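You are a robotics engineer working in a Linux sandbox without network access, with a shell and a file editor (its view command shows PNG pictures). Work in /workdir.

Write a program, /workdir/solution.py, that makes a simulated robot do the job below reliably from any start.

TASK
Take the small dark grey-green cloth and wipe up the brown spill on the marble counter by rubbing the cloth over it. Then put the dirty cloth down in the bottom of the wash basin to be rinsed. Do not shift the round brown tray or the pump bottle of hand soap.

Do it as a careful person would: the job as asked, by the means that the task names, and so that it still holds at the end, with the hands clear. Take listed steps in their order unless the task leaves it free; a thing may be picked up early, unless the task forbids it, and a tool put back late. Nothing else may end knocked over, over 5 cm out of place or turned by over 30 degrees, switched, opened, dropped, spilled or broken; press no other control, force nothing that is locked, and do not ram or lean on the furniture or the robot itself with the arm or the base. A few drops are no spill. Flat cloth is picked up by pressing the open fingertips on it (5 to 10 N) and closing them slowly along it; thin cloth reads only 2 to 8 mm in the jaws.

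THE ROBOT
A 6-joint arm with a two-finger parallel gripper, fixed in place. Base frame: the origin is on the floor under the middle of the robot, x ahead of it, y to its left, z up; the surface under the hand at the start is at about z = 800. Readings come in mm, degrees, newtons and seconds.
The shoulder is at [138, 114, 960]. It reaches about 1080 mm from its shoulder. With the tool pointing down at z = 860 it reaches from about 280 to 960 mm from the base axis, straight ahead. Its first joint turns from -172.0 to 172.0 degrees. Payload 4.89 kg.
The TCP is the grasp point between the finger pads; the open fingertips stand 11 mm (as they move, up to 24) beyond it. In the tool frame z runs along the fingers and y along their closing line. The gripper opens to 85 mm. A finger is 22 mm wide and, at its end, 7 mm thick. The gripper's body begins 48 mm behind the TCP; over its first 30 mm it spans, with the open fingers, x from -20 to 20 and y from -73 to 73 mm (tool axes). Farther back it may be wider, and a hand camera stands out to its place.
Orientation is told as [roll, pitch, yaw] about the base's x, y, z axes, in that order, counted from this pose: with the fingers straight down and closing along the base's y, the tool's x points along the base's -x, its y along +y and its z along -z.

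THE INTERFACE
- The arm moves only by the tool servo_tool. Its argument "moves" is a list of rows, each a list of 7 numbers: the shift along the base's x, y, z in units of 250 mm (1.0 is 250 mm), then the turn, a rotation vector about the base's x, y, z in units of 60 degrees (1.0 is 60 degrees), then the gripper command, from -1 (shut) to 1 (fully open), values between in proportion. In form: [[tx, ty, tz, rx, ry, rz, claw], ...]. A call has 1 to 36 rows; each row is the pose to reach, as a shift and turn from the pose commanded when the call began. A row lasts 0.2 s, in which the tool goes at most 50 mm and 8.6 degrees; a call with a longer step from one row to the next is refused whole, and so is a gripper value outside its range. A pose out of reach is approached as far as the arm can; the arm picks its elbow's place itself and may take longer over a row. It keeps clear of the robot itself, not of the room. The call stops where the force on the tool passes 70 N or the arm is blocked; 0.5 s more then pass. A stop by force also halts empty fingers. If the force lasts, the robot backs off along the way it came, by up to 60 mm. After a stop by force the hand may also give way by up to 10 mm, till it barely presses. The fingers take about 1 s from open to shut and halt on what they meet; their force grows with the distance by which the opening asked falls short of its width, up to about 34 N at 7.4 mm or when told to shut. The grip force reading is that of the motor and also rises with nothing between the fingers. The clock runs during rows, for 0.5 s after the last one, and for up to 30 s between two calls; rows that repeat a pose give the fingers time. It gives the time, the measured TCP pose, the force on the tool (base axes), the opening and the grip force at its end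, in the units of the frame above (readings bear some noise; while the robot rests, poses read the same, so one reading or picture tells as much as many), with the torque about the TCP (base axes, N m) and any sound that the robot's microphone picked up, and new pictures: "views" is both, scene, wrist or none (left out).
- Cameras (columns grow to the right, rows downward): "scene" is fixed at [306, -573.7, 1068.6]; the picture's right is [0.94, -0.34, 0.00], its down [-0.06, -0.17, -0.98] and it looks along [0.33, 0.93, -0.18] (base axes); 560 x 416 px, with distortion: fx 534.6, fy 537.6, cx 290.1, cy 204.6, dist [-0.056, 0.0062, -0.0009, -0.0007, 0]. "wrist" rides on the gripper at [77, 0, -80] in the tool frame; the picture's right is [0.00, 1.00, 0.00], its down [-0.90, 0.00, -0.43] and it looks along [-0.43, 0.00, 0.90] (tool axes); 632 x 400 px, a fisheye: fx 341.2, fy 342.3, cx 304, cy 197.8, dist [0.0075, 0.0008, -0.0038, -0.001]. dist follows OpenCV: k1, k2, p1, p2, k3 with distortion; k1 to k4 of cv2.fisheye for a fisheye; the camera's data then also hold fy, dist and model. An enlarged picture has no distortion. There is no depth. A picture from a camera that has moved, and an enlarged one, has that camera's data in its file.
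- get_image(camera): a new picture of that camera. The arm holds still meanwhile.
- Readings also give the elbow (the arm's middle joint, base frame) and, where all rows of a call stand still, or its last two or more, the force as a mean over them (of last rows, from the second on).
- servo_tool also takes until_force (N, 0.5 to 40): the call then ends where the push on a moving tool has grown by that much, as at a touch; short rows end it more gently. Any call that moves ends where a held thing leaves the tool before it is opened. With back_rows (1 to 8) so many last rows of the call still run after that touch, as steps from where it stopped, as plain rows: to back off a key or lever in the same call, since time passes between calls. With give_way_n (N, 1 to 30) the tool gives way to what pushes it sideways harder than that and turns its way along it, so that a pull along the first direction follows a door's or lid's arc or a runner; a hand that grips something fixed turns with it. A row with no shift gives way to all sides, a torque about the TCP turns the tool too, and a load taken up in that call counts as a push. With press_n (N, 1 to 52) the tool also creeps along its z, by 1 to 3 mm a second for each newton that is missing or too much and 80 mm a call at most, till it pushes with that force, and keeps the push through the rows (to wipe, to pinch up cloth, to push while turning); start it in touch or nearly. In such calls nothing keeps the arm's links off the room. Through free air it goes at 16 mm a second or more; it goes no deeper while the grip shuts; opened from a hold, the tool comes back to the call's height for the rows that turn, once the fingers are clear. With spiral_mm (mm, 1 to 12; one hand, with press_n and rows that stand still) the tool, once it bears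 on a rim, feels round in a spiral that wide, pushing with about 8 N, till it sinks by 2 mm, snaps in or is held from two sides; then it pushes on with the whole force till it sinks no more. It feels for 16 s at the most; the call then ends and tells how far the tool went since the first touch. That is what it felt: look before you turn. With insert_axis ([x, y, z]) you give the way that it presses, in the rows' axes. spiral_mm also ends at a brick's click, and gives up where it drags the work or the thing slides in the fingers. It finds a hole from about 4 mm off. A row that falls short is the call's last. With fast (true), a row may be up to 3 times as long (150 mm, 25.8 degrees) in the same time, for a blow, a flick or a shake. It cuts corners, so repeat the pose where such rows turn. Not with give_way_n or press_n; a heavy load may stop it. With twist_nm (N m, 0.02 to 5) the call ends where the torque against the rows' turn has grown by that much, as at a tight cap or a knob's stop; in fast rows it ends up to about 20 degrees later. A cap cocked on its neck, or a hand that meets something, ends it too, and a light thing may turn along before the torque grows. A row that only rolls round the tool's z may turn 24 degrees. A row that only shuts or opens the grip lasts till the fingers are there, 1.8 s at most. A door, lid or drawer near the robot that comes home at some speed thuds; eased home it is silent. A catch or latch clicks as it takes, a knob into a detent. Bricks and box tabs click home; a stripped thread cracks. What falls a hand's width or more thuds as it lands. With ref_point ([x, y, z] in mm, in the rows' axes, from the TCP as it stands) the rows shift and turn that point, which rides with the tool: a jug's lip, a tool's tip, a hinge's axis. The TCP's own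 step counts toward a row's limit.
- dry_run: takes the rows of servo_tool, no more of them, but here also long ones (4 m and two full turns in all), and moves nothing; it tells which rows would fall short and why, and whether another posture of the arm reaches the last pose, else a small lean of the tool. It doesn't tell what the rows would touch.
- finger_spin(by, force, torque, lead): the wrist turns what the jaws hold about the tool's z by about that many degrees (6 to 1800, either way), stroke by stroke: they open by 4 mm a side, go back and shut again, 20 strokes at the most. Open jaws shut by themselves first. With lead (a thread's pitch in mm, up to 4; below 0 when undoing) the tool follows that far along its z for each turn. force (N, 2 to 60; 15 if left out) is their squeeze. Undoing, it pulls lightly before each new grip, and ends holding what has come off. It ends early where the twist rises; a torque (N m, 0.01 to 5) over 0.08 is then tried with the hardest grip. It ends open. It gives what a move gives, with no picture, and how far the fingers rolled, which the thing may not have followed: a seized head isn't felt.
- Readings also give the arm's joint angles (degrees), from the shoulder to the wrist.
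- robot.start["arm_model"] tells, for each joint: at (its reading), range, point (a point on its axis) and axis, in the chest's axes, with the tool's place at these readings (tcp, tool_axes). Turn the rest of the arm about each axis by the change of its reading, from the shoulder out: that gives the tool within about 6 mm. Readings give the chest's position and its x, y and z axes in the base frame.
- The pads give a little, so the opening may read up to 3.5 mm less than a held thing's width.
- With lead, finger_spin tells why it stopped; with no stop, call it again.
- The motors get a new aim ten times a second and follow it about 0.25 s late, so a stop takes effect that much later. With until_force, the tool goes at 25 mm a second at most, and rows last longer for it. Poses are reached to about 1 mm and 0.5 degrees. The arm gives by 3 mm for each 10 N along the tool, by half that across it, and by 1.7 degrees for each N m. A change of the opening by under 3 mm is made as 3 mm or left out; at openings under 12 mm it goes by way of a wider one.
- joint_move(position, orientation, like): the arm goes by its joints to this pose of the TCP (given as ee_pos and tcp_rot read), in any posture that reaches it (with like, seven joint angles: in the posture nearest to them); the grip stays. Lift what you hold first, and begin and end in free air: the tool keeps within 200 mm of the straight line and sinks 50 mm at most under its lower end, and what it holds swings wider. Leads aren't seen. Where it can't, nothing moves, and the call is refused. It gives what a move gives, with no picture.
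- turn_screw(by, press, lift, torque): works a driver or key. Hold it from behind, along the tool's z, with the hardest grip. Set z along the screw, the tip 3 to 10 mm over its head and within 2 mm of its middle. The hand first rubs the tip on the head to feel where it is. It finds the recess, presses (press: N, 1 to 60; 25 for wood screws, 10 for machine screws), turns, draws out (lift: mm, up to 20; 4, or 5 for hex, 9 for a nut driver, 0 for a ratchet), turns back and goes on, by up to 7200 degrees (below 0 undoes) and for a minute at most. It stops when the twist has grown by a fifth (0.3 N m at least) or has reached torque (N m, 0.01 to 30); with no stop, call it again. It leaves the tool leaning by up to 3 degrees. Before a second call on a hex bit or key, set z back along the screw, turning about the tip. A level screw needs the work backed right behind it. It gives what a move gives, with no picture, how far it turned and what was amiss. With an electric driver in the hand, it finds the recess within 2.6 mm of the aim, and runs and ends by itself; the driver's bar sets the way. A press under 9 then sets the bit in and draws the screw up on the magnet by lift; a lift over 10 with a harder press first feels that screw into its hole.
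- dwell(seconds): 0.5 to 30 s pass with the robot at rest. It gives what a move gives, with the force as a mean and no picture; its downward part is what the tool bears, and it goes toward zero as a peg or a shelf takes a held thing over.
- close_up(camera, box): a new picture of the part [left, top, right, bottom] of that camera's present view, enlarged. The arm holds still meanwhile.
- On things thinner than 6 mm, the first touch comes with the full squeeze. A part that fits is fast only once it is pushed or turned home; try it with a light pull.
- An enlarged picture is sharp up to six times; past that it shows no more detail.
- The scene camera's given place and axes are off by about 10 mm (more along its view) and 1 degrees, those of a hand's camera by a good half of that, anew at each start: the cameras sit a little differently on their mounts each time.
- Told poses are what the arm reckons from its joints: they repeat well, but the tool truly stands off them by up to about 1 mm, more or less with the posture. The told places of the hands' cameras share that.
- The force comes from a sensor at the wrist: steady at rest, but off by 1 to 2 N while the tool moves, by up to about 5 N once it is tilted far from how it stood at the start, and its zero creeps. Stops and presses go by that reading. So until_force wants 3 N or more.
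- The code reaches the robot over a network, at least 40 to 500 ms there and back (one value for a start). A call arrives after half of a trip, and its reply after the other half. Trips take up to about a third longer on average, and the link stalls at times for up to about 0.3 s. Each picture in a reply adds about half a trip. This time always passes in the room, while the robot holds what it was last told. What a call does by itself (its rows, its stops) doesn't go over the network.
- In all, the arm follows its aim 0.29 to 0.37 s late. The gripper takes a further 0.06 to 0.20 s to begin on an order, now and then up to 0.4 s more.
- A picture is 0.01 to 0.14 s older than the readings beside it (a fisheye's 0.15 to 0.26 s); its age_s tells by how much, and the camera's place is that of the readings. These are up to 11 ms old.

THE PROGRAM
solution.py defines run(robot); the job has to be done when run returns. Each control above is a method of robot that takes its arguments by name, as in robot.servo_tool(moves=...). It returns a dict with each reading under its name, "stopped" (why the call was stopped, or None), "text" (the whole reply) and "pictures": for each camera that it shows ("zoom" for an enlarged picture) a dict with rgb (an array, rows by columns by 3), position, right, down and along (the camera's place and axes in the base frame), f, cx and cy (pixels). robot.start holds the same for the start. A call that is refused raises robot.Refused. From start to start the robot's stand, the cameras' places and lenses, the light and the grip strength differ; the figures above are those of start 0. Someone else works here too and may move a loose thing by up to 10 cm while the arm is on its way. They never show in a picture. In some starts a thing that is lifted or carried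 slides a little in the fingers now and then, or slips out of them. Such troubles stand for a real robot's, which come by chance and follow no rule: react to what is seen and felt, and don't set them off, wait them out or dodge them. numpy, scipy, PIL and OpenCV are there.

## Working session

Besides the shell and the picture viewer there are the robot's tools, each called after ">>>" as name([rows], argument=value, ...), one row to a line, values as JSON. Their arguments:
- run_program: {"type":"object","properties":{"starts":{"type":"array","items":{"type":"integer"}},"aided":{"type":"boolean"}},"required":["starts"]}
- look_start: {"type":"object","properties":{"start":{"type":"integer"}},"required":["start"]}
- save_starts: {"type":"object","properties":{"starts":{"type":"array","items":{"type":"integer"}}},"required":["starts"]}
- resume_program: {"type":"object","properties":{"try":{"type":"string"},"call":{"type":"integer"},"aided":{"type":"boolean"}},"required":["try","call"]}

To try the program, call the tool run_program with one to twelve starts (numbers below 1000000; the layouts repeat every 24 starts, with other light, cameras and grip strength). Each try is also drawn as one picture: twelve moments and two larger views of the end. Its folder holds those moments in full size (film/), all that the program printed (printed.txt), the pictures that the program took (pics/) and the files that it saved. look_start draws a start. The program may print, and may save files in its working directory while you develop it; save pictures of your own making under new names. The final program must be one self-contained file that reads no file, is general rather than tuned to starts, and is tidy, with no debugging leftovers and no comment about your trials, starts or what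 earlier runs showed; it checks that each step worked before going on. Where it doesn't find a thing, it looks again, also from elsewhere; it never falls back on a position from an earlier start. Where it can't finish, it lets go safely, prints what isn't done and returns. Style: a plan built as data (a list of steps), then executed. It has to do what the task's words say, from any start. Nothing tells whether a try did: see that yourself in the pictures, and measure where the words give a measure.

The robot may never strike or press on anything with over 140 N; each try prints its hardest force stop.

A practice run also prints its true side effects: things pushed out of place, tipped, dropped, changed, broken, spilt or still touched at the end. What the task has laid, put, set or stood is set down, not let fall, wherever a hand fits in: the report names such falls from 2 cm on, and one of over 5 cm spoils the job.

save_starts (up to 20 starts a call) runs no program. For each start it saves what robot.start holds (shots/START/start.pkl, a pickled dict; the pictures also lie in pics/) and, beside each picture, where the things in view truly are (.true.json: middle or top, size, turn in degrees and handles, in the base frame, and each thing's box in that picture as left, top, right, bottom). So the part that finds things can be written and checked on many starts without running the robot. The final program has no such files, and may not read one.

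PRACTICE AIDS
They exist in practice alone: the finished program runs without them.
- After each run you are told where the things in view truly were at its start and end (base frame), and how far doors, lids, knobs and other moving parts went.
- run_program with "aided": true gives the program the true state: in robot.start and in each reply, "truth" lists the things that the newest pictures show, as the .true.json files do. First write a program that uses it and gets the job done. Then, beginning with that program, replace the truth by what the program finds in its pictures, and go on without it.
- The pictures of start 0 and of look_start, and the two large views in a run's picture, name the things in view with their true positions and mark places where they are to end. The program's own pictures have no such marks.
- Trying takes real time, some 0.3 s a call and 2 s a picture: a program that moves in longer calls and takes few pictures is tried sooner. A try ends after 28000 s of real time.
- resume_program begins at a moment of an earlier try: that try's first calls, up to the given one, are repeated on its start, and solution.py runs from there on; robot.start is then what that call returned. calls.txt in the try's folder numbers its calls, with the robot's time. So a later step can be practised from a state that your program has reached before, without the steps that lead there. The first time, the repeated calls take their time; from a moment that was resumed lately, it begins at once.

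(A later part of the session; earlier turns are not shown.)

```bash
cd /workdir; cat runs/008_start30/log.txt | cut -c1-200
```

```text
1 servo {} n=2 t=1.1 [197.3, 421.3, 1099.7] [0.0, 0.0, 0.0] F=[-0.4, 0.0, -0.6] w=85.1 [([820.0, 491.0, 814.0], 831.0, 0.18)] 
2 servo {} n=11 t=4.1 [500.2, 149.6, 1150.1] [0.0, -7.9, -0.1] F=[0.3, 0.3, 0.1] w=85.1 [([820.0, 491.0, 814.0], 831.0, 0.18)] 
3 get_i {'camera': 'wrist'} n=0 t=None None None F=None w=None [([820.0, 491.0, 814.0], 831.0, 0.18)] 
4 dry every row is in reach
5 servo {} n=7 t=6.9 [732.8, 115.4, 1147.7] [0.0, -0.8, -0.1] F=[0.0, 0.4, 0.4] w=85.1 [([820.0, 491.0, 814.0], 831.0, 0.18)] 
6 get_i {'camera': 'wrist'} n=0 t=None None None F=None w=None [([820.0, 491.0, 814.0], 831.0, 0.18)] 
7 dry every row is in reach
8 servo {} n=10 t=10.3 [603.4, 463.7, 1010.7] [0.1, 3.4, 0.2] F=[0.0, 0.0, -0.2] w=85.1 [([820.0, 491.0, 814.0], 831.0, 0.18)] 
9 get_i {'camera': 'wrist'} n=0 t=None None None F=None w=None [([820.0, 491.0, 814.0], 831.0, 0.18)] 
10 dry every row is in reach
11 servo {} n=9 t=13.2 [749.8, 420.0, 1086.5] [-0.2, -16.5, 50.2] F=[-0.7, 1.0, -0.2] w=85.1 [([820.0, 491.0, 814.0], 831.0, 0.18)] 
12 get_i {'camera': 'wrist'} n=0 t=None None None F=None w=None [([820.0, 491.0, 814.0], 831.0, 0.18)] 
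13 dry every row is in reach
14 servo {} n=8 t=16.0 [717.7, 487.9, 1085.3] [0.2, -16.5, 0.0] F=[0.3, 0.8, 0.1] w=85.1 [([820.0, 491.0, 814.0], 831.0, 0.18)] 
15 get_i {'camera': 'wrist'} n=0 t=None None None F=None w=None [([820.0, 491.0, 814.0], 831.0, 0.18)] 
16 dry every row is in reach
17 servo {} n=5 t=18.1 [726.2, 450.1, 1086.6] [0.0, -16.8, 25.0] F=[0.2, 0.6, 0.2] w=85.1 [([820.0, 491.0, 814.0], 831.0, 0.18)] 
18 get_i {'camera': 'wrist'} n=0 t=None None None F=None w=None [([820.0, 491.0, 814.0], 831.0, 0.18)] 
19 dry every row is in reach
20 servo {} n=8 t=20.8 [783.8, 402.7, 1085.2] [-0.1, -16.4, 74.6] F=[-0.7, 0.3, -0.4] w=85.1 [([820.0, 491.0, 814.0], 831.0, 0.18)] 
21 get_i {'camera': 'wrist'} n=0 t=None None None F=None w=None [([820.0, 491.0, 814.0], 831.0, 0.18)] 
22 dry every row is in reach
23 servo {} n=5 t=23.0 [675.0, 401.6, 1065.7] [0.0, -16.7, 50.4] F=[0.2, 0.4, -0.2] w=85.1 [([820.0, 491.0, 814.0], 831.0, 0.18)] 
24 get_i {'camera': 'wrist'} n=0 t=None None None F=None w=None [([820.0, 491.0, 814.0], 831.0, 0.18)] 
25 dry every row is in reach
26 servo {} n=8 t=25.8 [644.1, 468.9, 1066.1] [-0.1, -16.8, -0.1] F=[0.4, 0.4, -0.2] w=85.1 [([820.0, 491.0, 814.0], 831.0, 0.18)] 
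27 get_i {'camera': 'wrist'} n=0 t=None None None F=None w=None [([820.0, 491.0, 814.0], 831.0, 0.18)] 
28 dry every row is in reach
29 servo {} n=5 t=27.9 [652.3, 431.5, 1064.9] [0.1, -16.6, 25.0] F=[0.2, 1.0, 0.2] w=85.1 [([820.0, 491.0, 814.0], 831.0, 0.18)] 
30 get_i {'camera': 'wrist'} n=0 t=None None None F=None w=None [([820.0, 491.0, 814.0], 831.0, 0.18)] 
31 dry every row is in reach
32 servo {} n=9 t=30.9 [655.6, 513.6, 1066.6] [-0.1, -16.4, -30.2] F=[0.1, 0.4, -0.2] w=85.1 [([820.0, 491.0, 814.0], 831.0, 0.18)] 
33 get_i {'camera': 'wrist'} n=0 t=None None None F=None w=None [([820.0, 491.0, 814.0], 831.0, 0.18)] 
34 dry every row is in reach
35 servo {} n=16 t=35.3 [709.0, 383.2, 1065.4] [0.1, -16.9, 75.2] F=[-0.9, 0.8, -0.5] w=85.1 [([820.0, 491.0, 814.0], 831.0, 0.18)] 
36 get_i {'camera': 'wrist'} n=0 t=None None None F=None w=None [([820.0, 491.0, 814.0], 831.0, 0.18)] 
37 dry every row is in reach
38 servo {} n=9 t=38.4 [777.4, 70.2, 967.6] [0.1, -6.4, 49.8] F=[0.2, 0.1, 0.3] w=85.1 [([820.0, 491.0, 814.0], 831.0, 0.18)] 
39 get_i {'camera': 'wrist'} n=0 t=None None None F=None w=None [([820.0, 491.0, 814.0], 831.0, 0.18)] 
40 dry every row is in reach
41 servo {} n=8 t=41.2 [753.7, 120.2, 967.4] [0.1, -6.5, 0.1] F=[0.8, 0.2, 0.2] w=85.1 [([820.0, 491.0, 814.0], 831.0, 0.18)] 
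42 get_i {'camera': 'wrist'} n=0 t=None None None F=None w=None [([820.0, 491.0, 814.0], 831.0, 0.18)] 
43 dry every row is in reach
44 servo {} n=5 t=43.3 [760.2, 92.4, 967.2] [0.0, -6.5, 24.7] F=[0.1, 1.3, 0.2] w=85.1 [([820.0, 491.0, 814.0], 831.0, 0.18)] 
45 get_i {'camera': 'wrist'} n=0 t=None None None F=None w=None [([820.0, 491.0, 814.0], 831.0, 0.18)] 
46 dry every row is in reach
47 servo {} n=10 t=46.7 [525.0, 402.0, 1066.6] [-0.3, -16.9, 50.3] F=[-0.4, 0.7, -0.1] w=85.1 [([820.0, 491.0, 814.0], 831.0, 0.18)] 
48 get_i {'camera': 'wrist'} n=0 t=None None None F=None w=None [([820.0, 491.0, 814.0], 831.0, 0.18)] 
49 dry every row is in reach
50 servo {} n=8 t=49.5 [494.5, 468.5, 1065.6] [0.1, -16.5, 0.0] F=[0.2, 0.2, 0.4] w=85.1 [([820.0, 491.0, 814.0], 831.0, 0.18)] 
51 get_i {'camera': 'wrist'} n=0 t=None None None F=None w=None [([820.0, 491.0, 814.0], 831.0, 0.18)] 
52 dry every row is in reach
53 servo {} n=5 t=51.6 [502.6, 432.1, 1065.5] [0.0, -16.6, 25.1] F=[-0.1, 0.8, 0.1] w=85.1 [([820.0, 491.0, 814.0], 831.0, 0.18)] 
54 get_i {'camera': 'wrist'} n=0 t=None None None F=None w=None [([820.0, 491.0, 814.0], 831.0, 0.18)] 
55 dry every row is in reach
56 servo {} n=9 t=54.5 [505.1, 513.3, 1065.7] [0.1, -16.4, -30.0] F=[0.5, 0.4, 0.4] w=85.1 [([820.0, 491.0, 814.0], 831.0, 0.18)] 
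57 get_i {'camera': 'wrist'} n=0 t=None None None F=None w=None [([820.0, 491.0, 814.0], 831.0, 0.18)] 
58 dry every row is in reach
59 servo {} n=15 t=58.8 [559.3, 383.2, 1065.9] [-0.3, -16.7, 75.2] F=[-0.9, 0.8, 0.4] w=85.1 [([820.0, 491.0, 814.0], 831.0, 0.18)] 
60 get_i {'camera': 'wrist'} n=0 t=None None None F=None w=None [([820.0, 491.0, 814.0], 831.0, 0.18)] 
61 dry every row is in reach
62 servo {} n=7 t=61.4 [526.0, 151.2, 1065.4] [0.1, -16.5, 49.7] F=[-0.4, 1.1, 0.3] w=85.1 [([820.0, 491.0, 814.0], 831.0, 0.18)] 
63 get_i {'camera': 'wrist'} n=0 t=None None None F=None w=None [([820.0, 491.0, 814.0], 831.0, 0.18)] 
64 dry every row is in reach
65 servo {} n=8 t=64.2 [493.4, 219.3, 1066.4] [0.1, -16.6, -0.1] F=[0.3, 0.6, -0.1] w=85.1 [([820.0, 491.0, 814.0], 831.0, 0.18)] 
66 get_i {'camera': 'wrist'} n=0 t=None None None F=None w=None [([820.0, 491.0, 814.0], 831.0, 0.18)] 
67 dry every row is in reach
68 servo {} n=5 t=66.3 [502.1, 181.0, 1065.7] [0.0, -16.7, 24.9] F=[-0.4, 1.1, 0.5] w=85.1 [([820.0, 491.0, 814.0], 831.0, 0.18)] 
69 get_i {'camera': 'wrist'} n=0 t=None None None F=None w=None [([820.0, 491.0, 814.0], 831.0, 0.18)] 
70 dry every row is in reach
71 servo {} n=9 t=69.3 [505.9, 263.7, 1065.8] [-0.3, -16.8, -29.6] F=[0.6, 0.1, 0.6] w=85.1 [([820.0, 491.0, 814.0], 831.0, 0.18)] 
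72 get_i {'camera': 'wrist'} n=0 t=None None None F=None w=None [([820.0, 491.0, 814.0], 831.0, 0.18)] 
73 dry every row is in reach
74 servo {} n=15 t=73.5 [559.7, 133.6, 1065.7] [0.2, -16.4, 74.8] F=[-1.1, 0.9, 0.1] w=85.1 [([820.0, 491.0, 814.0], 831.0, 0.18)] 
75 get_i {'camera': 'wrist'} n=0 t=None None None F=None w=None [([820.0, 491.0, 814.0], 831.0, 0.18)] 
76 dry every row is in reach
77 servo {} n=9 t=76.5 [749.1, 420.3, 1085.3] [0.0, -16.5, 50.1] F=[-0.8, -0.2, -0.1] w=85.1 [([820.0, 491.0, 814.0], 831.0, 0.18)] 
78 get_i {'camera': 'wrist'} n=0 t=None None None F=None w=None [([820.0, 491.0, 814.0], 831.0, 0.18)] 
79 dry every row is in reach
80 servo {} n=8 t=79.2 [718.2, 487.9, 1086.4] [0.2, -16.8, 0.1] F=[-0.1, 0.5, 0.6] w=85.1 [([820.0, 491.0, 814.0], 831.0, 0.18)] 
81 get_i {'camera': 'wrist'} n=0 t=None None None F=None w=None [([820.0, 491.0, 814.0], 831.0, 0.18)] 
82 dry every row is in reach
83 servo {} n=5 t=81.3 [726.9, 450.5, 1085.1] [-0.1, -16.8, 25.0] F=[0.1, 1.2, 0.2] w=85.1 [([820.0, 491.0, 814.0], 831.0, 0.18)] 
84 get_i {'camera': 'wrist'} n=0 t=None None None F=None w=None [([820.0, 491.0, 814.0], 831.0, 0.18)] 
85 dry every row is in reach
86 servo {} n=8 t=84.0 [783.2, 401.9, 1086.7] [-0.2, -16.2, 75.1] F=[-1.3, 0.3, 0.2] w=85.1 [([820.0, 491.0, 814.0], 831.0, 0.18)] 
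87 get_i {'camera': 'wrist'} n=0 t=None None None F=None w=None [([820.0, 491.0, 814.0], 831.0, 0.18)] 
88 dry every row is in reach
89 servo {} n=5 t=86.2 [675.6, 401.9, 1065.0] [0.1, -16.8, 49.8] F=[0.1, 0.7, -0.2] w=85.1 [([820.0, 491.0, 814.0], 831.0, 0.18)] 
90 get_i {'camera': 'wrist'} n=0 t=None None None F=None w=None [([820.0, 491.0, 814.0], 831.0, 0.18)] 
91 dry every row is in reach
92 servo {} n=8 t=88.9 [643.7, 469.1, 1066.2] [0.0, -16.4, 0.0] F=[0.1, 0.1, 0.9] w=85.1 [([820.0, 491.0, 814.0], 831.0, 0.18)] 
93 get_i {'camera': 'wrist'} n=0 t=None None None F=None w=None [([820.0, 491.0, 814.0], 831.0, 0.18)] 
94 dry every row is in reach
95 servo {} n=5 t=91.1 [652.5, 432.0, 1065.7] [0.4, -16.6, 25.0] F=[-0.6, 0.8, 0.1] w=85.1 [([820.0, 491.0, 814.0], 831.0, 0.18)] 
96 get_i {'camera': 'wrist'} n=0 t=None None None F=None w=None [([820.0, 491.0, 814.0], 831.0, 0.18)] 
97 dry every row is in reach
98 servo {} n=9 t=94.1 [655.6, 512.8, 1066.0] [-0.4, -16.7, -30.0] F=[0.6, 0.4, 0.4] w=85.1 [([820.0, 491.0, 814.0], 831.0, 0.18)] 
99 get_i {'camera': 'wrist'} n=0 t=None None None F=None w=None [([820.0, 491.0, 814.0], 831.0, 0.18)] 
100 dry every row is in reach
101 servo {} n=6 t=96.5 [770.8, 491.2, 898.0] [-0.1, -14.8, 5.4] F=[-0.2, 0.4, 0.9] w=85.1 [([820.0, 491.0, 814.0], 831.0, 0.18)] 
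102 get_i {'camera': 'wrist'} n=0 t=None None None F=None w=None [([820.0, 491.0, 814.0], 831.0, 0.18)] 
103 dry every row is in reach
104 servo {} n=2 t=98.1 [791.8, 490.8, 872.9] [0.3, -15.1, 5.7] F=[-0.3, 0.2, 0.6] w=85.1 [([820.0, 491.0, 814.0], 831.0, 0.18)] 
105 servo {'until_force': 5.0} n=23 t=101.3 [805.0, 492.7, 826.6] [0.3, -15.1, 5.7] F=[0.7, 1.1, 3.0] w=85.1 [([822.0, 492.0, 812.0], 829.0, 0.18)] stopped in row 13: the force on the tool changed by 
106 get_i {'camera': 'wrist'} n=0 t=None None None F=None w=None [([822.0, 492.0, 812.0], 829.0, 0.18)] 
107 servo {'press_n': 7.0} n=16 t=107.1 [802.2, 492.4, 838.8] [0.4, -15.6, 6.0] F=[1.4, 1.1, 8.7] w=19.2 [([822.0, 494.0, 819.0], 851.0, 0.11)] 
108 servo {} n=5 t=108.9 [790.7, 490.8, 873.4] [0.3, -15.4, 6.0] F=[0.4, 0.8, 0.2] w=18.9 [([811.0, 493.0, 849.0], 885.0, 0.09)] 
109 servo {} n=3 t=110.3 [779.8, 489.4, 912.7] [0.3, -15.4, 6.1] F=[0.6, 0.4, 0.3] w=18.9 [([800.0, 491.0, 888.0], 924.0, 0.09)] 
110 servo {} n=11 t=113.3 [559.0, 424.1, 895.2] [-0.3, 0.0, 0.1] F=[-0.4, 0.3, 0.5] w=18.9 [([572.0, 423.0, 866.0], 909.0, 0.09)] 
111 servo {'until_force': 5.0} n=20 t=116.8 [559.3, 423.7, 838.2] [-0.3, -0.1, -0.2] F=[0.1, -0.1, 2.6] w=18.9 [([572.0, 422.0, 815.0], 851.0, 0.11)] stopped in row 14: the force on the tool changed b
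112 servo {'press_n': 9.0} n=36 t=124.7 [578.8, 425.2, 835.5] [-0.1, -0.2, -0.2] F=[-0.7, 2.6, 8.9] w=18.9 [([591.0, 424.0, 814.0], 849.0, 0.11)] 
113 servo {'press_n': 9.0} n=36 t=132.7 [590.4, 479.7, 835.6] [-0.1, -0.2, -0.2] F=[-0.1, 2.9, 8.3] w=18.9 [([602.0, 479.0, 814.0], 849.0, 0.11)] 
114 servo {'press_n': 9.0} n=30 t=139.5 [545.7, 409.6, 835.3] [0.1, 0.0, -0.1] F=[-0.1, 2.4, 9.4] w=18.9 [([558.0, 409.0, 814.0], 848.0, 0.11)] 
115 servo {} n=5 t=141.2 [545.1, 408.5, 871.3] [-0.2, 0.2, -0.1] F=[-0.4, 0.1, -0.2] w=18.2 [([557.0, 407.0, 843.0], 885.0, 0.09)] 
116 servo {} n=3 t=142.7 [545.0, 408.5, 916.4] [-0.2, 0.1, -0.1] F=[-0.6, 0.1, -0.6] w=18.2 [([557.0, 407.0, 888.0], 930.0, 0.09)] 
117 servo {} n=6 t=144.7 [637.8, 469.4, 1000.1] [-0.2, 0.2, -0.1] F=[-0.3, 0.1, -0.1] w=18.2 [([650.0, 468.0, 971.0], 1013.0, 0.1)] 
118 get_i {'camera': 'wrist'} n=0 t=None None None F=None w=None [([650.0, 468.0, 971.0], 1013.0, 0.1)] 
119 servo {} n=7 t=147.1 [627.6, 318.5, 929.7] [0.1, 0.1, 0.0] F=[-0.4, 0.5, -0.1] w=18.9 [([640.0, 318.0, 901.0], 943.0, 0.09)] 
120 get_i {'camera': 'wrist'} n=0 t=None None None F=None w=None [([640.0, 318.0, 901.0], 943.0, 0.09)] 
121 servo {} n=13 t=150.6 [818.3, 120.1, 729.2] [0.1, -0.1, 0.2] F=[-0.4, 0.3, 0.0] w=18.9 [([831.0, 119.0, 701.0], 743.0, 0.09)] 
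122 servo {'until_force': 4} n=35 t=153.6 [818.5, 120.3, 683.1] [0.1, -0.2, 0.2] F=[0.5, 0.2, 1.6] w=18.9 [([831.0, 119.0, 660.0], 696.0, 0.11)] stopped in row 12: the force on the tool changed by as 
123 servo {} n=10 t=157.4 [818.4, 120.3, 682.6] [0.1, -0.2, 0.2] F=[-0.6, 0.1, -0.3] w=85.1 [([833.0, 116.0, 662.0], 700.0, 0.13)] 
124 servo {} n=5 t=159.1 [818.3, 120.2, 722.7] [0.1, -0.2, 0.2] F=[-0.5, -0.1, -0.4] w=85.1 [([833.0, 116.0, 662.0], 700.0, 0.13)] 
125 servo {} n=9 t=161.7 [817.6, 120.4, 920.2] [0.1, -0.2, 0.2] F=[-0.1, 0.0, -0.3] w=85.1 [([833.0, 116.0, 662.0], 700.0, 0.13)] 
126 dry every row is in reach
127 servo {} n=2 t=163.0 [794.6, 119.7, 958.0] [0.2, -1.7, -0.3] F=[0.0, 0.2, -0.2] w=85.1 [([833.0, 116.0, 662.0], 700.0, 0.13)] 
128 get_i {'camera': 'wrist'} n=0 t=None None None F=None w=None [([833.0, 116.0, 662.0], 700.0, 0.13)] 
```

```bash
cd /workdir && cat dev/main.py
```

```text
"""Wipe a spill off the counter with the cloth, then put the cloth down in the basin.

Everything is found with the hand camera. Lengths are in mm and angles in degrees,
in the base frame. "Hand axes" ride with the tool and match the base axes when the
fingers point straight down: x away from the camera, y along the closing line, z up.
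"""
import itertools
from dataclasses import dataclass
from typing import Callable

import cv2
import numpy as np
from scipy.spatial.transform import Rotation

COUNTER_Z = 800.0
CLOTH_Z = COUNTER_Z + 20        # top of a cloth that lies on the counter or the tray
TRAY_RIM_Z = COUNTER_Z + 25
CARRY_Z = COUNTER_Z + 120       # a hanging cloth just clears the tray

OPEN, SHUT = 1.0, -1.0
MAX_ROWS = 36
EMPTY_WIDTH = 1.0               # the jaws read less than this with nothing in them
TOUCH_N, PINCH_N, RUB_N = 5.0, 7.0, 9.0

CAMERA_OFFSET = np.array([-77.0, 0.0, 80.0])
CAMERA_TILT = 25.4
FINGERTIPS = np.array([[0.0, -46.0, -5.0], [0.0, 46.0, -5.0]])
# The open hand above its fingertips, and a cloth hanging from it: balls (x, y, z, radius).
HAND = np.array([[0, -52, 30, 16], [0, 52, 30, 16], [0, -55, 65, 20], [0, 55, 65, 20],
                 [0, 0, 75, 36], [0, 0, 115, 40], [0, 0, 160, 40], [0, 0, 205, 45],
                 [0, 0, 250, 55], [40, 0, 105, 28], [-82, 0, 100, 26]], float)
HANGING_CLOTH = np.array([[0, 0, -30, 45]], float)
BOTTLE_RADIUS = 40.0
MARGIN = 12.0


class Setback(Exception):
    """An attempt at a step went wrong; the step may be tried again."""


# ---------------------------------------------------------------------------- poses

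@dataclass
class Pose:
    pos: np.ndarray
    rot: Rotation

    @classmethod
    def of(cls, pos, yaw=0.0, lean=0.0):
        """Fingers down, then leaning away from the camera, then turned by yaw."""
        return cls(np.array(pos, float), Rotation.from_euler("xyz", [0, -lean, yaw], degrees=True))

    def points(self, offsets):
        return self.pos + self.rot.apply(offsets)

    def shifted(self, offset):
        return Pose(self.points(offset), self.rot)

    def raised_to(self, z):
        return Pose(np.array([*self.pos[:2], max(z, self.pos[2])]), self.rot)

    def gap_to(self, other):
        """The shift and the rotation vector that lead to the other pose."""
        return other.pos - self.pos, (other.rot * self.rot.inv()).as_rotvec(degrees=True)

    def is_near(self, other, distance, angle):
        shift, turn = self.gap_to(other)
        return np.linalg.norm(shift) < distance and np.linalg.norm(turn) < angle


def interpolate(waypoints, step):
    """Poses along straight lines through the waypoints, at most one row apart."""
    poses = []
    for a, b in zip(waypoints, waypoints[1:]):
        shift, turn = a.gap_to(b)
        n = int(np.ceil(max(np.linalg.norm(shift) / step, np.linalg.norm(turn) / 7.5, 1)))
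        poses += [Pose(a.pos + shift * k / n, Rotation.from_rotvec(turn * k / n, degrees=True) * a.rot)
                  for k in range(1, n + 1)]
    return poses


def viewpoint(target, yaw, tilt, distance):
    """The pose from which the camera sees the target above the fingers, tilt degrees off the vertical."""
    sight = Pose.of([0, 0, 0], yaw, tilt).rot.apply([0, 0, -1.0])
    camera = Pose.of(np.asarray(target) - distance * sight, yaw, tilt + 12 - CAMERA_TILT)
    return camera.shifted(-CAMERA_OFFSET)


# ------------------------------------------------------------------------- pictures

def disc(radius):
    return cv2.getStructuringElement(cv2.MORPH_ELLIPSE, (2 * radius + 1, 2 * radius + 1))


def grown(mask, radius):
    return cv2.dilate(mask.astype(np.uint8), disc(radius)) > 0


def despeckled(mask, radius):
    return cv2.morphologyEx(mask.astype(np.uint8), cv2.MORPH_OPEN, disc(radius)) > 0


@dataclass
class Patch:
    """A region of a picture, laid on a level plane."""
    pixels: np.ndarray
    outline: np.ndarray
    centre: np.ndarray
    area: float
    whole: bool


class View:
    """A picture and its geometry.

    Colours are told relative to the bare marble, which cancels the light and the camera's
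    cast: light is the brightness ratio, green and blue are log ratios to the red channel.
    """

    def __init__(self, picture, marble=None):
        self.origin = np.array(picture["position"], float)
        self.axes = np.array([picture["right"], picture["down"], picture["along"]], float)
        self.middle = np.array([picture["cx"], picture["cy"]])
        self.focal = np.array([picture["f"], picture.get("fy", picture["f"])])
        self.angles, self.radii = self.lens_table(picture)
        self.rgb = cv2.GaussianBlur(picture["rgb"].astype(np.float32), (0, 0), 1.3)
        self.size = np.array(self.rgb.shape[1::-1])
        if marble is None:
            brightness = self.rgb.sum(axis=2)
            marble = np.median(self.rgb[brightness > np.median(brightness)], axis=0)
        ratio = (self.rgb / marble).astype(np.float32) + 0.02
        self.light = ratio.mean(axis=2)
        self.green = np.log(ratio[..., 1] / ratio[..., 0])
        self.blue = np.log(ratio[..., 2] / ratio[..., 0])

    @staticmethod
    def lens_table(picture):
        """Angles off the camera's axis, and how far from the picture's middle they show."""
        k = np.array(picture.get("dist", np.zeros(5)), float)
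        if picture.get("model") == "fisheye":
            angles = np.linspace(0, 1.5, 600)
            radii, terms = angles, k[:4]
        else:
            angles = np.linspace(0, 1.0, 600)
            radii, terms = np.tan(angles), k[[0, 1, 4]]
        return angles, radii * np.polyval([*terms[::-1], 1.0], radii ** 2)

    def project(self, points):
        local = (np.asarray(points, float) - self.origin) @ self.axes.T
        off_axis = np.linalg.norm(local[..., :2], axis=-1) + 1e-9
        radius = np.interp(np.arctan2(off_axis, local[..., 2]), self.angles, self.radii)
        return self.middle + self.focal * local[..., :2] * (radius / off_axis)[..., None]

    def rays(self, pixels):
        flat = (np.asarray(pixels, float) - self.middle) / self.focal
        radius = np.linalg.norm(flat, axis=-1, keepdims=True) + 1e-9
        angle = np.interp(radius, self.radii, self.angles)
        return np.concatenate([flat / radius * np.sin(angle), np.cos(angle)], axis=-1) @ self.axes

    def sample(self, image, points):
        """The image's values at a grid of points in the room; NaN outside the picture."""
        pixels = self.project(points).astype(np.float32)
        return cv2.remap(image.astype(np.float32), pixels, None, cv2.INTER_LINEAR, borderValue=np.nan)

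    def region(self, pixels):
        """The mask of the convex hull of these pixels."""
        mask = np.zeros(self.light.shape, np.uint8)
        cv2.fillConvexPoly(mask, cv2.convexHull(np.round(pixels).astype(np.int32)), 1)
        return mask > 0

    def patches(self, mask, z, min_area, max_area):
        """The mask's regions of a fitting area on the plane at height z, largest first."""
        found = []
        for contour in cv2.findContours(mask.astype(np.uint8), cv2.RETR_EXTERNAL, cv2.CHAIN_APPROX_NONE)[0]:
            pixels = contour[:, 0]
            rays = self.rays(pixels)
            if len(pixels) < 12 or rays[:, 2].max() > -0.15:
                continue
            outline = (self.origin + rays * (z - self.origin[2]) / rays[:, 2:])[:, :2].astype(np.float32)
            moments = cv2.moments(outline)
            area = moments["m00"]
            if min_area < area < max_area:
                centre = np.array([moments["m10"] / area, moments["m01"] / area, z])
                whole = (pixels > 1).all() and (pixels < self.size - 2).all()
                found.append(Patch(pixels, outline, centre, area, whole))
        return sorted(found, key=lambda patch: -patch.area)

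    def sighting(self, point):
        """The line of sight to a point, as (origin, direction)."""
        return self.origin, (point - self.origin) / np.linalg.norm(point - self.origin)


def triangulate(sightings, tolerance=15.0):
    """The point on which most lines of sight agree, or None."""
    def meet(lines):
        across = [np.eye(3) - np.outer(d, d) for _, d in lines]
        return np.linalg.solve(sum(across), sum(a @ o for a, (o, _) in zip(across, lines)))

    best = []
    for pair in itertools.combinations(sightings, 2):
        if pair[0][1] @ pair[1][1] < np.cos(np.radians(12)):
            point = meet(pair)
            agreeing = [(o, d) for o, d in sightings if np.linalg.norm(np.cross(point - o, d)) < tolerance]
            best = max(best, agreeing, key=len)
    return meet(best) if len(best) > 1 else None


def grid(low, high, z, step):
    """Level points from corner to corner; rows run along x and columns along y."""
    x, y = np.meshgrid(np.arange(low[0], high[0], step), np.arange(low[1], high[1], step), indexing="ij")
    return np.stack([x, y, np.full_like(x, z)], axis=-1)


# ------------------------------------------------------------------- finding things

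@dataclass
class Ellipse:
    centre: np.ndarray
    to_unit: np.ndarray

    @classmethod
    def around(cls, outline):
        """Fit the outline's convex stretches, leaving out dents where something hides it."""
        hull = cv2.convexHull(outline)
        outer = [p for p in outline if cv2.pointPolygonTest(hull, (float(p[0]), float(p[1])), True) < 4]
        centre, size, angle = cv2.fitEllipse(np.array(outer))
        cos, sin = np.cos(np.radians(angle)), np.sin(np.radians(angle))
        return cls(np.array(centre), np.array([[cos, sin], [-sin, cos]]) * 2 / np.array(size)[:, None])

    def radius(self, points):
        """0 at the centre, 1 on the edge."""
        return np.linalg.norm((np.asarray(points)[..., :2] - self.centre) @ self.to_unit.T, axis=-1)


def surroundings(view, patch):
    inside = view.region(patch.pixels)
    return grown(inside, 14) & ~grown(inside, 5)


def find_spill(view):
    """A deep brown patch with marble all round it."""
    brown = (view.green < -0.22) & (view.blue < -0.7) & (view.light > 0.12)
    marble = (view.light > 0.5) & (np.abs(view.green) < 0.1) & (view.blue > -0.25)
    for patch in view.patches(grown(despeckled(brown, 1), 2), COUNTER_Z, 600, 40000):
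        if patch.whole and marble[surroundings(view, patch)].mean() > 0.7:
            return patch
    return None


def find_basin(view):
    """A large patch that is whiter than the marble."""
    white = (view.blue > 0.1) & (np.abs(view.green) < 0.1) & (view.light > 0.5)
    return next(iter(view.patches(despeckled(white, 3), COUNTER_Z, 50000, 300000)), None)


def sight_drain(view, basin, rim):
    """The line of sight to the darkest broad spot in the basin."""
    bowl = view.region(basin.pixels)
    width = np.sqrt(bowl.sum())
    inner = ~grown(~bowl, int(width / 6))
    if not basin.whole or not inner.any() or rim.radius(basin.centre) > 0.3:
        return None
    darkness = cv2.GaussianBlur(view.light, (0, 0), width / 12) - cv2.GaussianBlur(view.light, (0, 0), width / 30)
    row, column = np.unravel_index(np.argmax(np.where(inner, darkness, -1)), inner.shape)
    return view.origin, view.rays([column, row])


def sight_pump(view):
    """The line of sight to the soap bottle's mint green head."""
    mint = despeckled((view.green > 0.25) & (view.blue > 0.3) & (view.light > 0.6), 1)
    count, _, stats, centres = cv2.connectedComponentsWithStats(mint.astype(np.uint8))
    if count < 2:
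        return None
    largest = 1 + np.argmax(stats[1:, cv2.CC_STAT_AREA])
    left, top, width, height, area = stats[largest]
    whole = min(left, top) > 0 and left + width < view.size[0] and top + height < view.size[1]
    return (view.origin, view.rays(centres[largest])) if whole and area > 150 else None


def find_tray(view):
    """The rim of a large round dark brown patch."""
    brown = (view.light < 0.36) & (cv2.GaussianBlur(view.green, (0, 0), 2) < -0.07)
    for patch in view.patches(despeckled(brown, 4), TRAY_RIM_Z, 20000, 100000):
        rim = Ellipse.around(patch.outline)
        if patch.whole and np.linalg.cond(rim.to_unit) < 1.2:
            return rim
    return None


def cloth_mask(view):
    return (view.green > 0.075) & (view.green < 0.27) & (view.blue > 0.0) & (view.light > 0.1) & (view.light < 0.8)


def find_cloth(view, z, pump=None):
    """The largest dark grey-green patch. The soap has that colour too, so its bottle is left out."""
    mask = cloth_mask(view)
    if pump is not None:
        turns = np.linspace(0, 2 * np.pi, 16)
        shell = view.project([[pump[0] + BOTTLE_RADIUS * np.cos(a), pump[1] + BOTTLE_RADIUS * np.sin(a), height]
                              for a in turns for height in (COUNTER_Z + 80, pump[2] - 30)])
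        mask &= ~view.region(shell)
    mask = ~despeckled(~despeckled(mask, 2), 4)
    return next(iter(view.patches(mask, z, 2000, 70000)), None)


def clear_counter(view, spill):
    """The corners of the box round the spill, up to the counter's edges or to what stands on it."""
    reach, step = 200, 2
    points = grid(spill.centre - reach, spill.centre + reach, COUNTER_Z, step)
    bare = view.sample((view.light > 0.5) | grown(view.region(spill.pixels), 6), points) > 0.5
    middle, half = reach // step, 12
    lanes = bare[:, middle - half:middle + half].mean(axis=1), bare[middle - half:middle + half].mean(axis=0)

    def free_run(lane):
        return step * np.argmax(np.append(lane < 0.3, True))

    low = [free_run(lane[middle::-1]) for lane in lanes]
    high = [free_run(lane[middle:]) for lane in lanes]
    return spill.centre[:2] - low, spill.centre[:2] + high


def brownness(view, points):
    """How much browner than the marble round it each point looks; NaN where hidden or in glare."""
    light = view.sample(view.light, points)
    usual = np.nanpercentile(light, 75) if np.isfinite(light).any() else 1.0
    hidden = grown((view.light < 0.55 * usual) | (view.green > 0.06), 6) | grown(view.light > 1.2 * usual, 4)
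    tint = np.where(hidden, np.nan, -cv2.GaussianBlur(view.blue + view.green, (0, 0), 1.5))
    tint = view.sample(tint, points)
    seen = np.isfinite(tint)
    if seen.sum() < 500:
        return np.full(tint.shape, np.nan)
    tint += 0.2 * np.log(light / usual)     # shade alone makes the marble browner
    return tint - np.percentile(tint[seen], 40)


# ------------------------------------------------------------------------- the room

class Room:
    """What is known of the surroundings, and how well the hand clears them."""

    def __init__(self):
        self.rim = None
        self.drain = None
        self.tray = None
        self.pump = None
        self.counter_end = np.inf       # no part of the hand goes far past it: glass can't be seen

    @property
    def floor_z(self):
        """The basin's floor; taken as shallow where the drain wasn't seen."""
        return COUNTER_Z - 100 if self.drain is None else self.drain[2]

    def basin_bottom(self):
        """A place on the basin's floor, near its lowest point but off the plug."""
< truncated lines 356-440 >
        return [[*map(float, shift / 250), *map(float, turn / 60), self.claw] for shift, turn in gaps]

    def reaches(self, pose):
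        return "would fall short" not in self.robot.dry_run(moves=self.rows([pose]))

    def follow(self, waypoints, step, **options):
        """Go through the waypoints. Tells why the arm stopped early, or None."""
        was_holding = self.holding
        poses = interpolate([self.pose, *waypoints], step)
        for first in range(0, len(poses), MAX_ROWS):
            if not self.pose.is_near(poses[first], step + 4, 8.3):
                return "the arm fell short"
            self.reading = self.robot.servo_tool(moves=self.rows(poses[first:first + MAX_ROWS]), **options)
            if was_holding and not self.holding:
                raise Setback("the cloth slipped out of the fingers")
            if self.reading["stopped"]:
                return self.reading["stopped"]
        return None

    def move(self, *waypoints, step=45):
        """A move through free air, which has to arrive."""
        stopped = self.follow([*waypoints, waypoints[-1]], step)
        if stopped or not self.pose.is_near(waypoints[-1], 12, 4):
            raise Setback(f"the hand didn't get where it was sent ({stopped or 'out of reach'})")

    def feel(self, depth, force=TOUCH_N):
        """Advance along the fingers until they meet something."""
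        if not self.follow([self.pose.shifted([0, 0, -depth])], 5, until_force=force):
            raise Setback("the hand met nothing")

    def rub(self, corners):
        """Slide through the corners (x, y) while pressing down."""
        here = self.pose
        path = interpolate([here, here, here] + [Pose(np.array([*xy, here.pos[2]]), here.rot) for xy in corners], 12)
        for first in range(0, len(path), MAX_ROWS):
            level = [Pose(np.array([*pose.pos[:2], self.pose.pos[2]]), self.pose.rot)
                     for pose in path[first:first + MAX_ROWS]]
            self.reading = self.robot.servo_tool(moves=self.rows(level), press_n=RUB_N)
            if not self.holding:
                raise Setback("the cloth slipped out of the fingers")
            if self.reading["stopped"]:
                raise Setback(f"the rubbing was stopped ({self.reading['stopped']})")

    def grip(self, claw, stages=1, **options):
        """Open or shut the fingers in so many stages, without moving the hand."""
        claws = [self.claw] * 2 + list(np.linspace(self.claw, claw, stages + 1)[1:]) + [claw] * 2
        self.reading = self.robot.servo_tool(moves=[[0.0] * 6 + [float(c)] for c in claws], **options)
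        self.claw = claw

    def picture(self):
        return self.robot.get_image(camera="wrist")["pictures"]["wrist"]


# -------------------------------------------------------------------------- the job

LOOKOUTS = [Pose.of([500, 150, 1150], 0, 8), Pose.of([500, 200, 1150], 35, 15), Pose.of([480, 0, 1180], -25, 12),
            Pose.of([400, 150, 1200], 10, -5), Pose.of([600, 200, 1150], 15, 15)]
SIDES = (50, 0, 25, -30, 75)    # the directions from which a thing is looked at, in this order


class Job:
    """The steps of the job, each with a check that it worked."""

    def __init__(self, robot):
        self.arm = Arm(robot)
        self.room = Room()
        self.marble = None
        self.views = []
        self.spill = None
        self.wiping_box = None
        self.marble_points = None
        self.marble_pattern = None
        self.dirt = None
        self.cloth_at = None

    def look(self, pose=None):
        if pose is not None:
            self.travel(pose)
        self.views.append(View(self.arm.picture(), self.marble))
        return self.views[-1]

    def looks(self, target, yaws, tilt, distance):
        """Views of the target from each of these sides where the hand can go."""
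        for yaw in yaws:
            pose = viewpoint(target, yaw, tilt, distance)
            if self.room.clearance(pose) > MARGIN and self.arm.reaches(pose):
                yield self.look(pose)

    def travel(self, goal):
        holding = self.arm.holding
        balls = np.vstack([HAND, HANGING_CLOTH]) if holding else HAND
        self.arm.move(*self.room.route(self.arm.pose, goal, balls), step=30 if holding else 45)

    def back_off(self):
        """Draw the hand back along the fingers to the carrying height."""
        pose = self.arm.pose
        rise = CARRY_Z - pose.pos[2]
        if rise > 5:
            self.arm.move(pose.shifted([0, 0, min(rise, 40)]), step=12)
            self.arm.move(self.arm.pose.shifted([0, 0, max(rise - 40, 0)]), step=25)

    # -- survey

    def survey(self):
        spill = basin = None
        self.arm.move(self.arm.pose.raised_to(1100))
        for lookout in LOOKOUTS:
            view = self.look(lookout)
            seen = find_spill(view)
            if spill is None and seen is not None:
                spill = seen
                self.marble = np.median(view.rgb[surroundings(view, spill)], axis=0)
            basin = basin or find_basin(view)
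            cloth = find_cloth(view, CLOTH_Z)
            if cloth is not None:
                self.cloth_at = cloth.centre
            if spill and basin and self.cloth_at is not None:
                break
        if not (spill and basin):
            raise Setback("the spill or the basin isn't in sight")
        self.measure_basin(basin.centre)
        self.measure_spill(spill.centre)

    def measure_basin(self, place):
        for view in self.looks(place, (0, 30, -30), 14, 440):
            basin = find_basin(view)
            if basin is None or not basin.whole:
                continue
            self.room.rim = Ellipse.around(basin.outline)
            basins = [(v, find_basin(v)) for v in self.views]
            sightings = [sight_drain(v, b, self.room.rim) for v, b in basins if b is not None]
            drain = triangulate([s for s in sightings if s is not None])
            if drain is not None and self.room.rim.radius(drain) < 0.8 and 60 < COUNTER_Z - drain[2] < 260:
                self.room.drain = drain
                return

    def measure_spill(self, place):
        for view in self.looks(place, (0, 30, -30), 10, 300):
            spill = find_spill(view)
            if spill is None or np.linalg.norm(spill.centre - place) > 40:
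                continue
            low, high = clear_counter(view, spill)
            self.room.counter_end = high[1]
            self.wiping_box = low + 45, high - 45
            self.marble_points = grid(np.maximum(spill.outline.min(axis=0) - 35, low + 12),
                                      np.minimum(spill.outline.max(axis=0) + 35, high - 12), COUNTER_Z, 2.0)
            self.marble_pattern = np.nan_to_num(brownness(view, self.marble_points))
            self.spill, self.dirt = spill, spill.outline
            return

    def knows_the_counter(self):
        return self.spill is not None and self.room.rim is not None

    # -- picking up the cloth

    def locate_cloth(self):
        """Look where the cloth was last, then all round; it has to be seen from two sides."""
        elsewhere = [self.spill.centre + [150, 0, 0], self.room.basin_bottom(), self.spill.centre,
                     self.spill.centre - [0, 250, 0]]
        for place in ([] if self.cloth_at is None else [self.cloth_at]) + elsewhere:
            cloth = self.cloth_near(place)
            if cloth is not None:
                return cloth
        raise Setback("the cloth isn't in sight")

    def cloth_near(self, place):
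        room, views = self.room, []
        deep = room.in_basin(place)
        for view in self.looks(place, SIDES, 20 if deep else 30, 440 if deep else 370):
            views.append(view)
            self.update_obstacles(views)
            seen = [(v, find_cloth(v, place[2], room.pump)) for v in views]
            seen = [(v, cloth) for v, cloth in seen if cloth is not None and cloth.whole]
            if len(views) > 1 and not seen:
                return None
            centre = triangulate([v.sighting(cloth.centre) for v, cloth in seen[-2:]], 20)
            if centre is not None and seen[-1][0] is view:
                z = max(centre[2], room.floor_z + 15) if room.in_basin(centre) else CLOTH_Z
                if abs(centre[2] - z) < 50:
                    return find_cloth(view, z, room.pump)
        return None

    def update_obstacles(self, views):
        pump = triangulate([s for s in map(sight_pump, views) if s is not None])
        if pump is not None and 100 < pump[2] - COUNTER_Z < 300:
            self.room.pump = pump
        self.room.tray = find_tray(views[-1]) or self.room.tray

    def choose_pinch(self, cloth):
        self.cloth_at = cloth.centre
        for pose in self.room.pinches(cloth)[:60]:
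            if self.arm.reaches(pose.shifted([0, 0, 60])):
                return pose
        raise Setback("the hand has no room to take the cloth")

    def pick_up_cloth(self):
        self.let_go()
        cloth = self.locate_cloth()
        pinch = self.choose_pinch(cloth)
        for _ in range(3):
            cloth = find_cloth(self.look(pinch.shifted([-15, 0, 85])), cloth.centre[2], self.room.pump)
            if cloth is None:
                raise Setback("the cloth is no longer there")
            planned, pinch = pinch, self.choose_pinch(cloth)
            if pinch.is_near(planned, 20, 20):
                break
        self.travel(pinch.shifted([0, 0, 55]))
        self.arm.feel(110)
        if not self.sees_cloth_between_fingers():
            raise Setback("the fingers came down beside the cloth")
        self.arm.grip(SHUT, stages=12, press_n=PINCH_N)
        self.back_off()

    def sees_cloth_between_fingers(self):
        view = self.look()
        points = self.arm.pose.points(grid([-15, -25], [15, 25], -8.0, 5.0).reshape(-1, 3))
        return np.nanmean(view.sample(cloth_mask(view), points[None])) > 0.4

    def holds_cloth(self):
        return self.arm.holding

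    # -- wiping

    def strokes(self):
        """Corners of a path: to and fro in lanes over the dirt, then once over all that it may have smeared."""
        corners = []
        for inset, overrun, passes in ((15, 8, 2), (2, 22, 1)):
            low = np.maximum(self.dirt.min(axis=0) + [inset, -overrun], self.wiping_box[0])
            high = np.minimum(self.dirt.max(axis=0) - [inset, -overrun], self.wiping_box[1])
            if high[0] < low[0]:
                low[0] = high[0] = (low[0] + high[0]) / 2
            lanes = np.linspace(low[0], high[0], int(np.ceil((high[0] - low[0]) / 28)) + 1)
            ends = [low[1], high[1]]
            for x in lanes if passes == 2 else lanes[::-1]:
                corners += [(x, ends[k % 2]) for k in range(passes + 1)]
                ends = ends[::-1] if passes % 2 else ends
        return corners

    def wipe(self):
        corners = self.strokes()
        self.travel(Pose.of([*corners[0], COUNTER_Z + 95]))
        self.arm.feel(100)
        self.arm.rub(corners[1:])
        self.back_off()

    def counter_is_clean(self):
        """Look past the held cloth, from as many places as it takes to see the whole wiped patch."""
        x, y = self.spill.centre[:2]
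        maps = []
        for place in ([x + 55, y, 1000], [x + 45, y - 150, 930], [x + 20, y - 40, 1000], [x + 80, y, 960]):
            maps.append(brownness(self.look(Pose.of(place)), self.marble_points) - np.maximum(self.marble_pattern, 0))
            stain = np.fmin.reduce(maps)
            if len(maps) > 1 and np.isfinite(stain).mean() > 0.93:
                break
        dirty = despeckled(np.nan_to_num(stain) > 0.07, 1)
        if dirty.sum() > 10:
            self.dirt = self.marble_points[dirty][:, :2]
        return dirty.sum() <= 10 and np.isfinite(stain).mean() > 0.7

    # -- putting the cloth down

    def put_cloth_in_basin(self):
        self.travel(Pose.of(self.room.basin_bottom() + [0, 0, 105]))
        self.arm.feel(175, force=4)
        self.let_go()

    def let_go(self):
        """Leave the hand open and up. A cloth in it is first set down on what lies below."""
        if self.arm.holding:
            self.cloth_at = self.place_below()
            if self.arm.pose.pos[2] - self.cloth_at[2] > 45:
                self.arm.feel(self.arm.pose.pos[2] - self.cloth_at[2] + 60, force=4)
            self.arm.grip(OPEN, stages=6)
        self.back_off()
        if self.arm.claw != OPEN:
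            self.arm.grip(OPEN)

    def place_below(self):
        pos = self.arm.pose.pos
        return np.array([*pos[:2], self.room.ground(pos) + 20])

    def cloth_is_in_basin(self):
        bottom = self.room.basin_bottom() + [0, 0, 25]
        for view in self.looks(bottom, (0, 30), 15, 400):
            cloth = find_cloth(view, bottom[2], self.room.pump)
            if cloth is not None:
                self.cloth_at = cloth.centre
                return np.linalg.norm(cloth.centre - bottom) < 50
        return False

    def hand_is_clear(self):
        return not self.arm.holding and self.arm.pose.pos[2] > CARRY_Z - 15


# ------------------------------------------------------------------------- the plan

@dataclass
class Step:
    name: str
    do: Callable
    check: Callable
    tries: int
    needs_cloth: bool = False
    later_steps_need_it: bool = False


PICK_UP = Step("pick up the cloth", Job.pick_up_cloth, Job.holds_cloth, tries=5, later_steps_need_it=True)
PLAN = [
    Step("find the spill and the basin", Job.survey, Job.knows_the_counter, tries=2, later_steps_need_it=True),
    PICK_UP,
    Step("wipe up the spill", Job.wipe, Job.counter_is_clean, tries=5, needs_cloth=True),
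    Step("put the cloth down in the basin", Job.put_cloth_in_basin, Job.cloth_is_in_basin, tries=5, needs_cloth=True),
]
CLEAR_HAND = Step("take the hand clear", Job.let_go, Job.hand_is_clear, tries=3)


def execute(step, job, refused):
    """Do a step until its check passes. Tells whether it did."""
    for _ in range(step.tries):
        if step.needs_cloth and not job.holds_cloth() and not execute(PICK_UP, job, refused):
            return False
        try:
            step.do(job)
            if step.check(job):
                return True
            print(f"{step.name}: not done yet")
        except (Setback, refused) as trouble:
            print(f"{step.name}: {trouble}")
            if job.arm.claw == SHUT and not job.arm.holding:
                job.cloth_at = job.place_below()
    return False


def run(robot):
    job = Job(robot)
    undone = []
    for index, step in enumerate(PLAN):
        if not execute(step, job, robot.Refused):
            undone += PLAN[index:] if step.later_steps_need_it else [step]
            if step.later_steps_need_it:
                break
    if not execute(CLEAR_HAND, job, robot.Refused):
        undone.append(CLEAR_HAND)
    print("Not done: " + "; ".join(step.name for step in undone) if undone else "Done.")
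```

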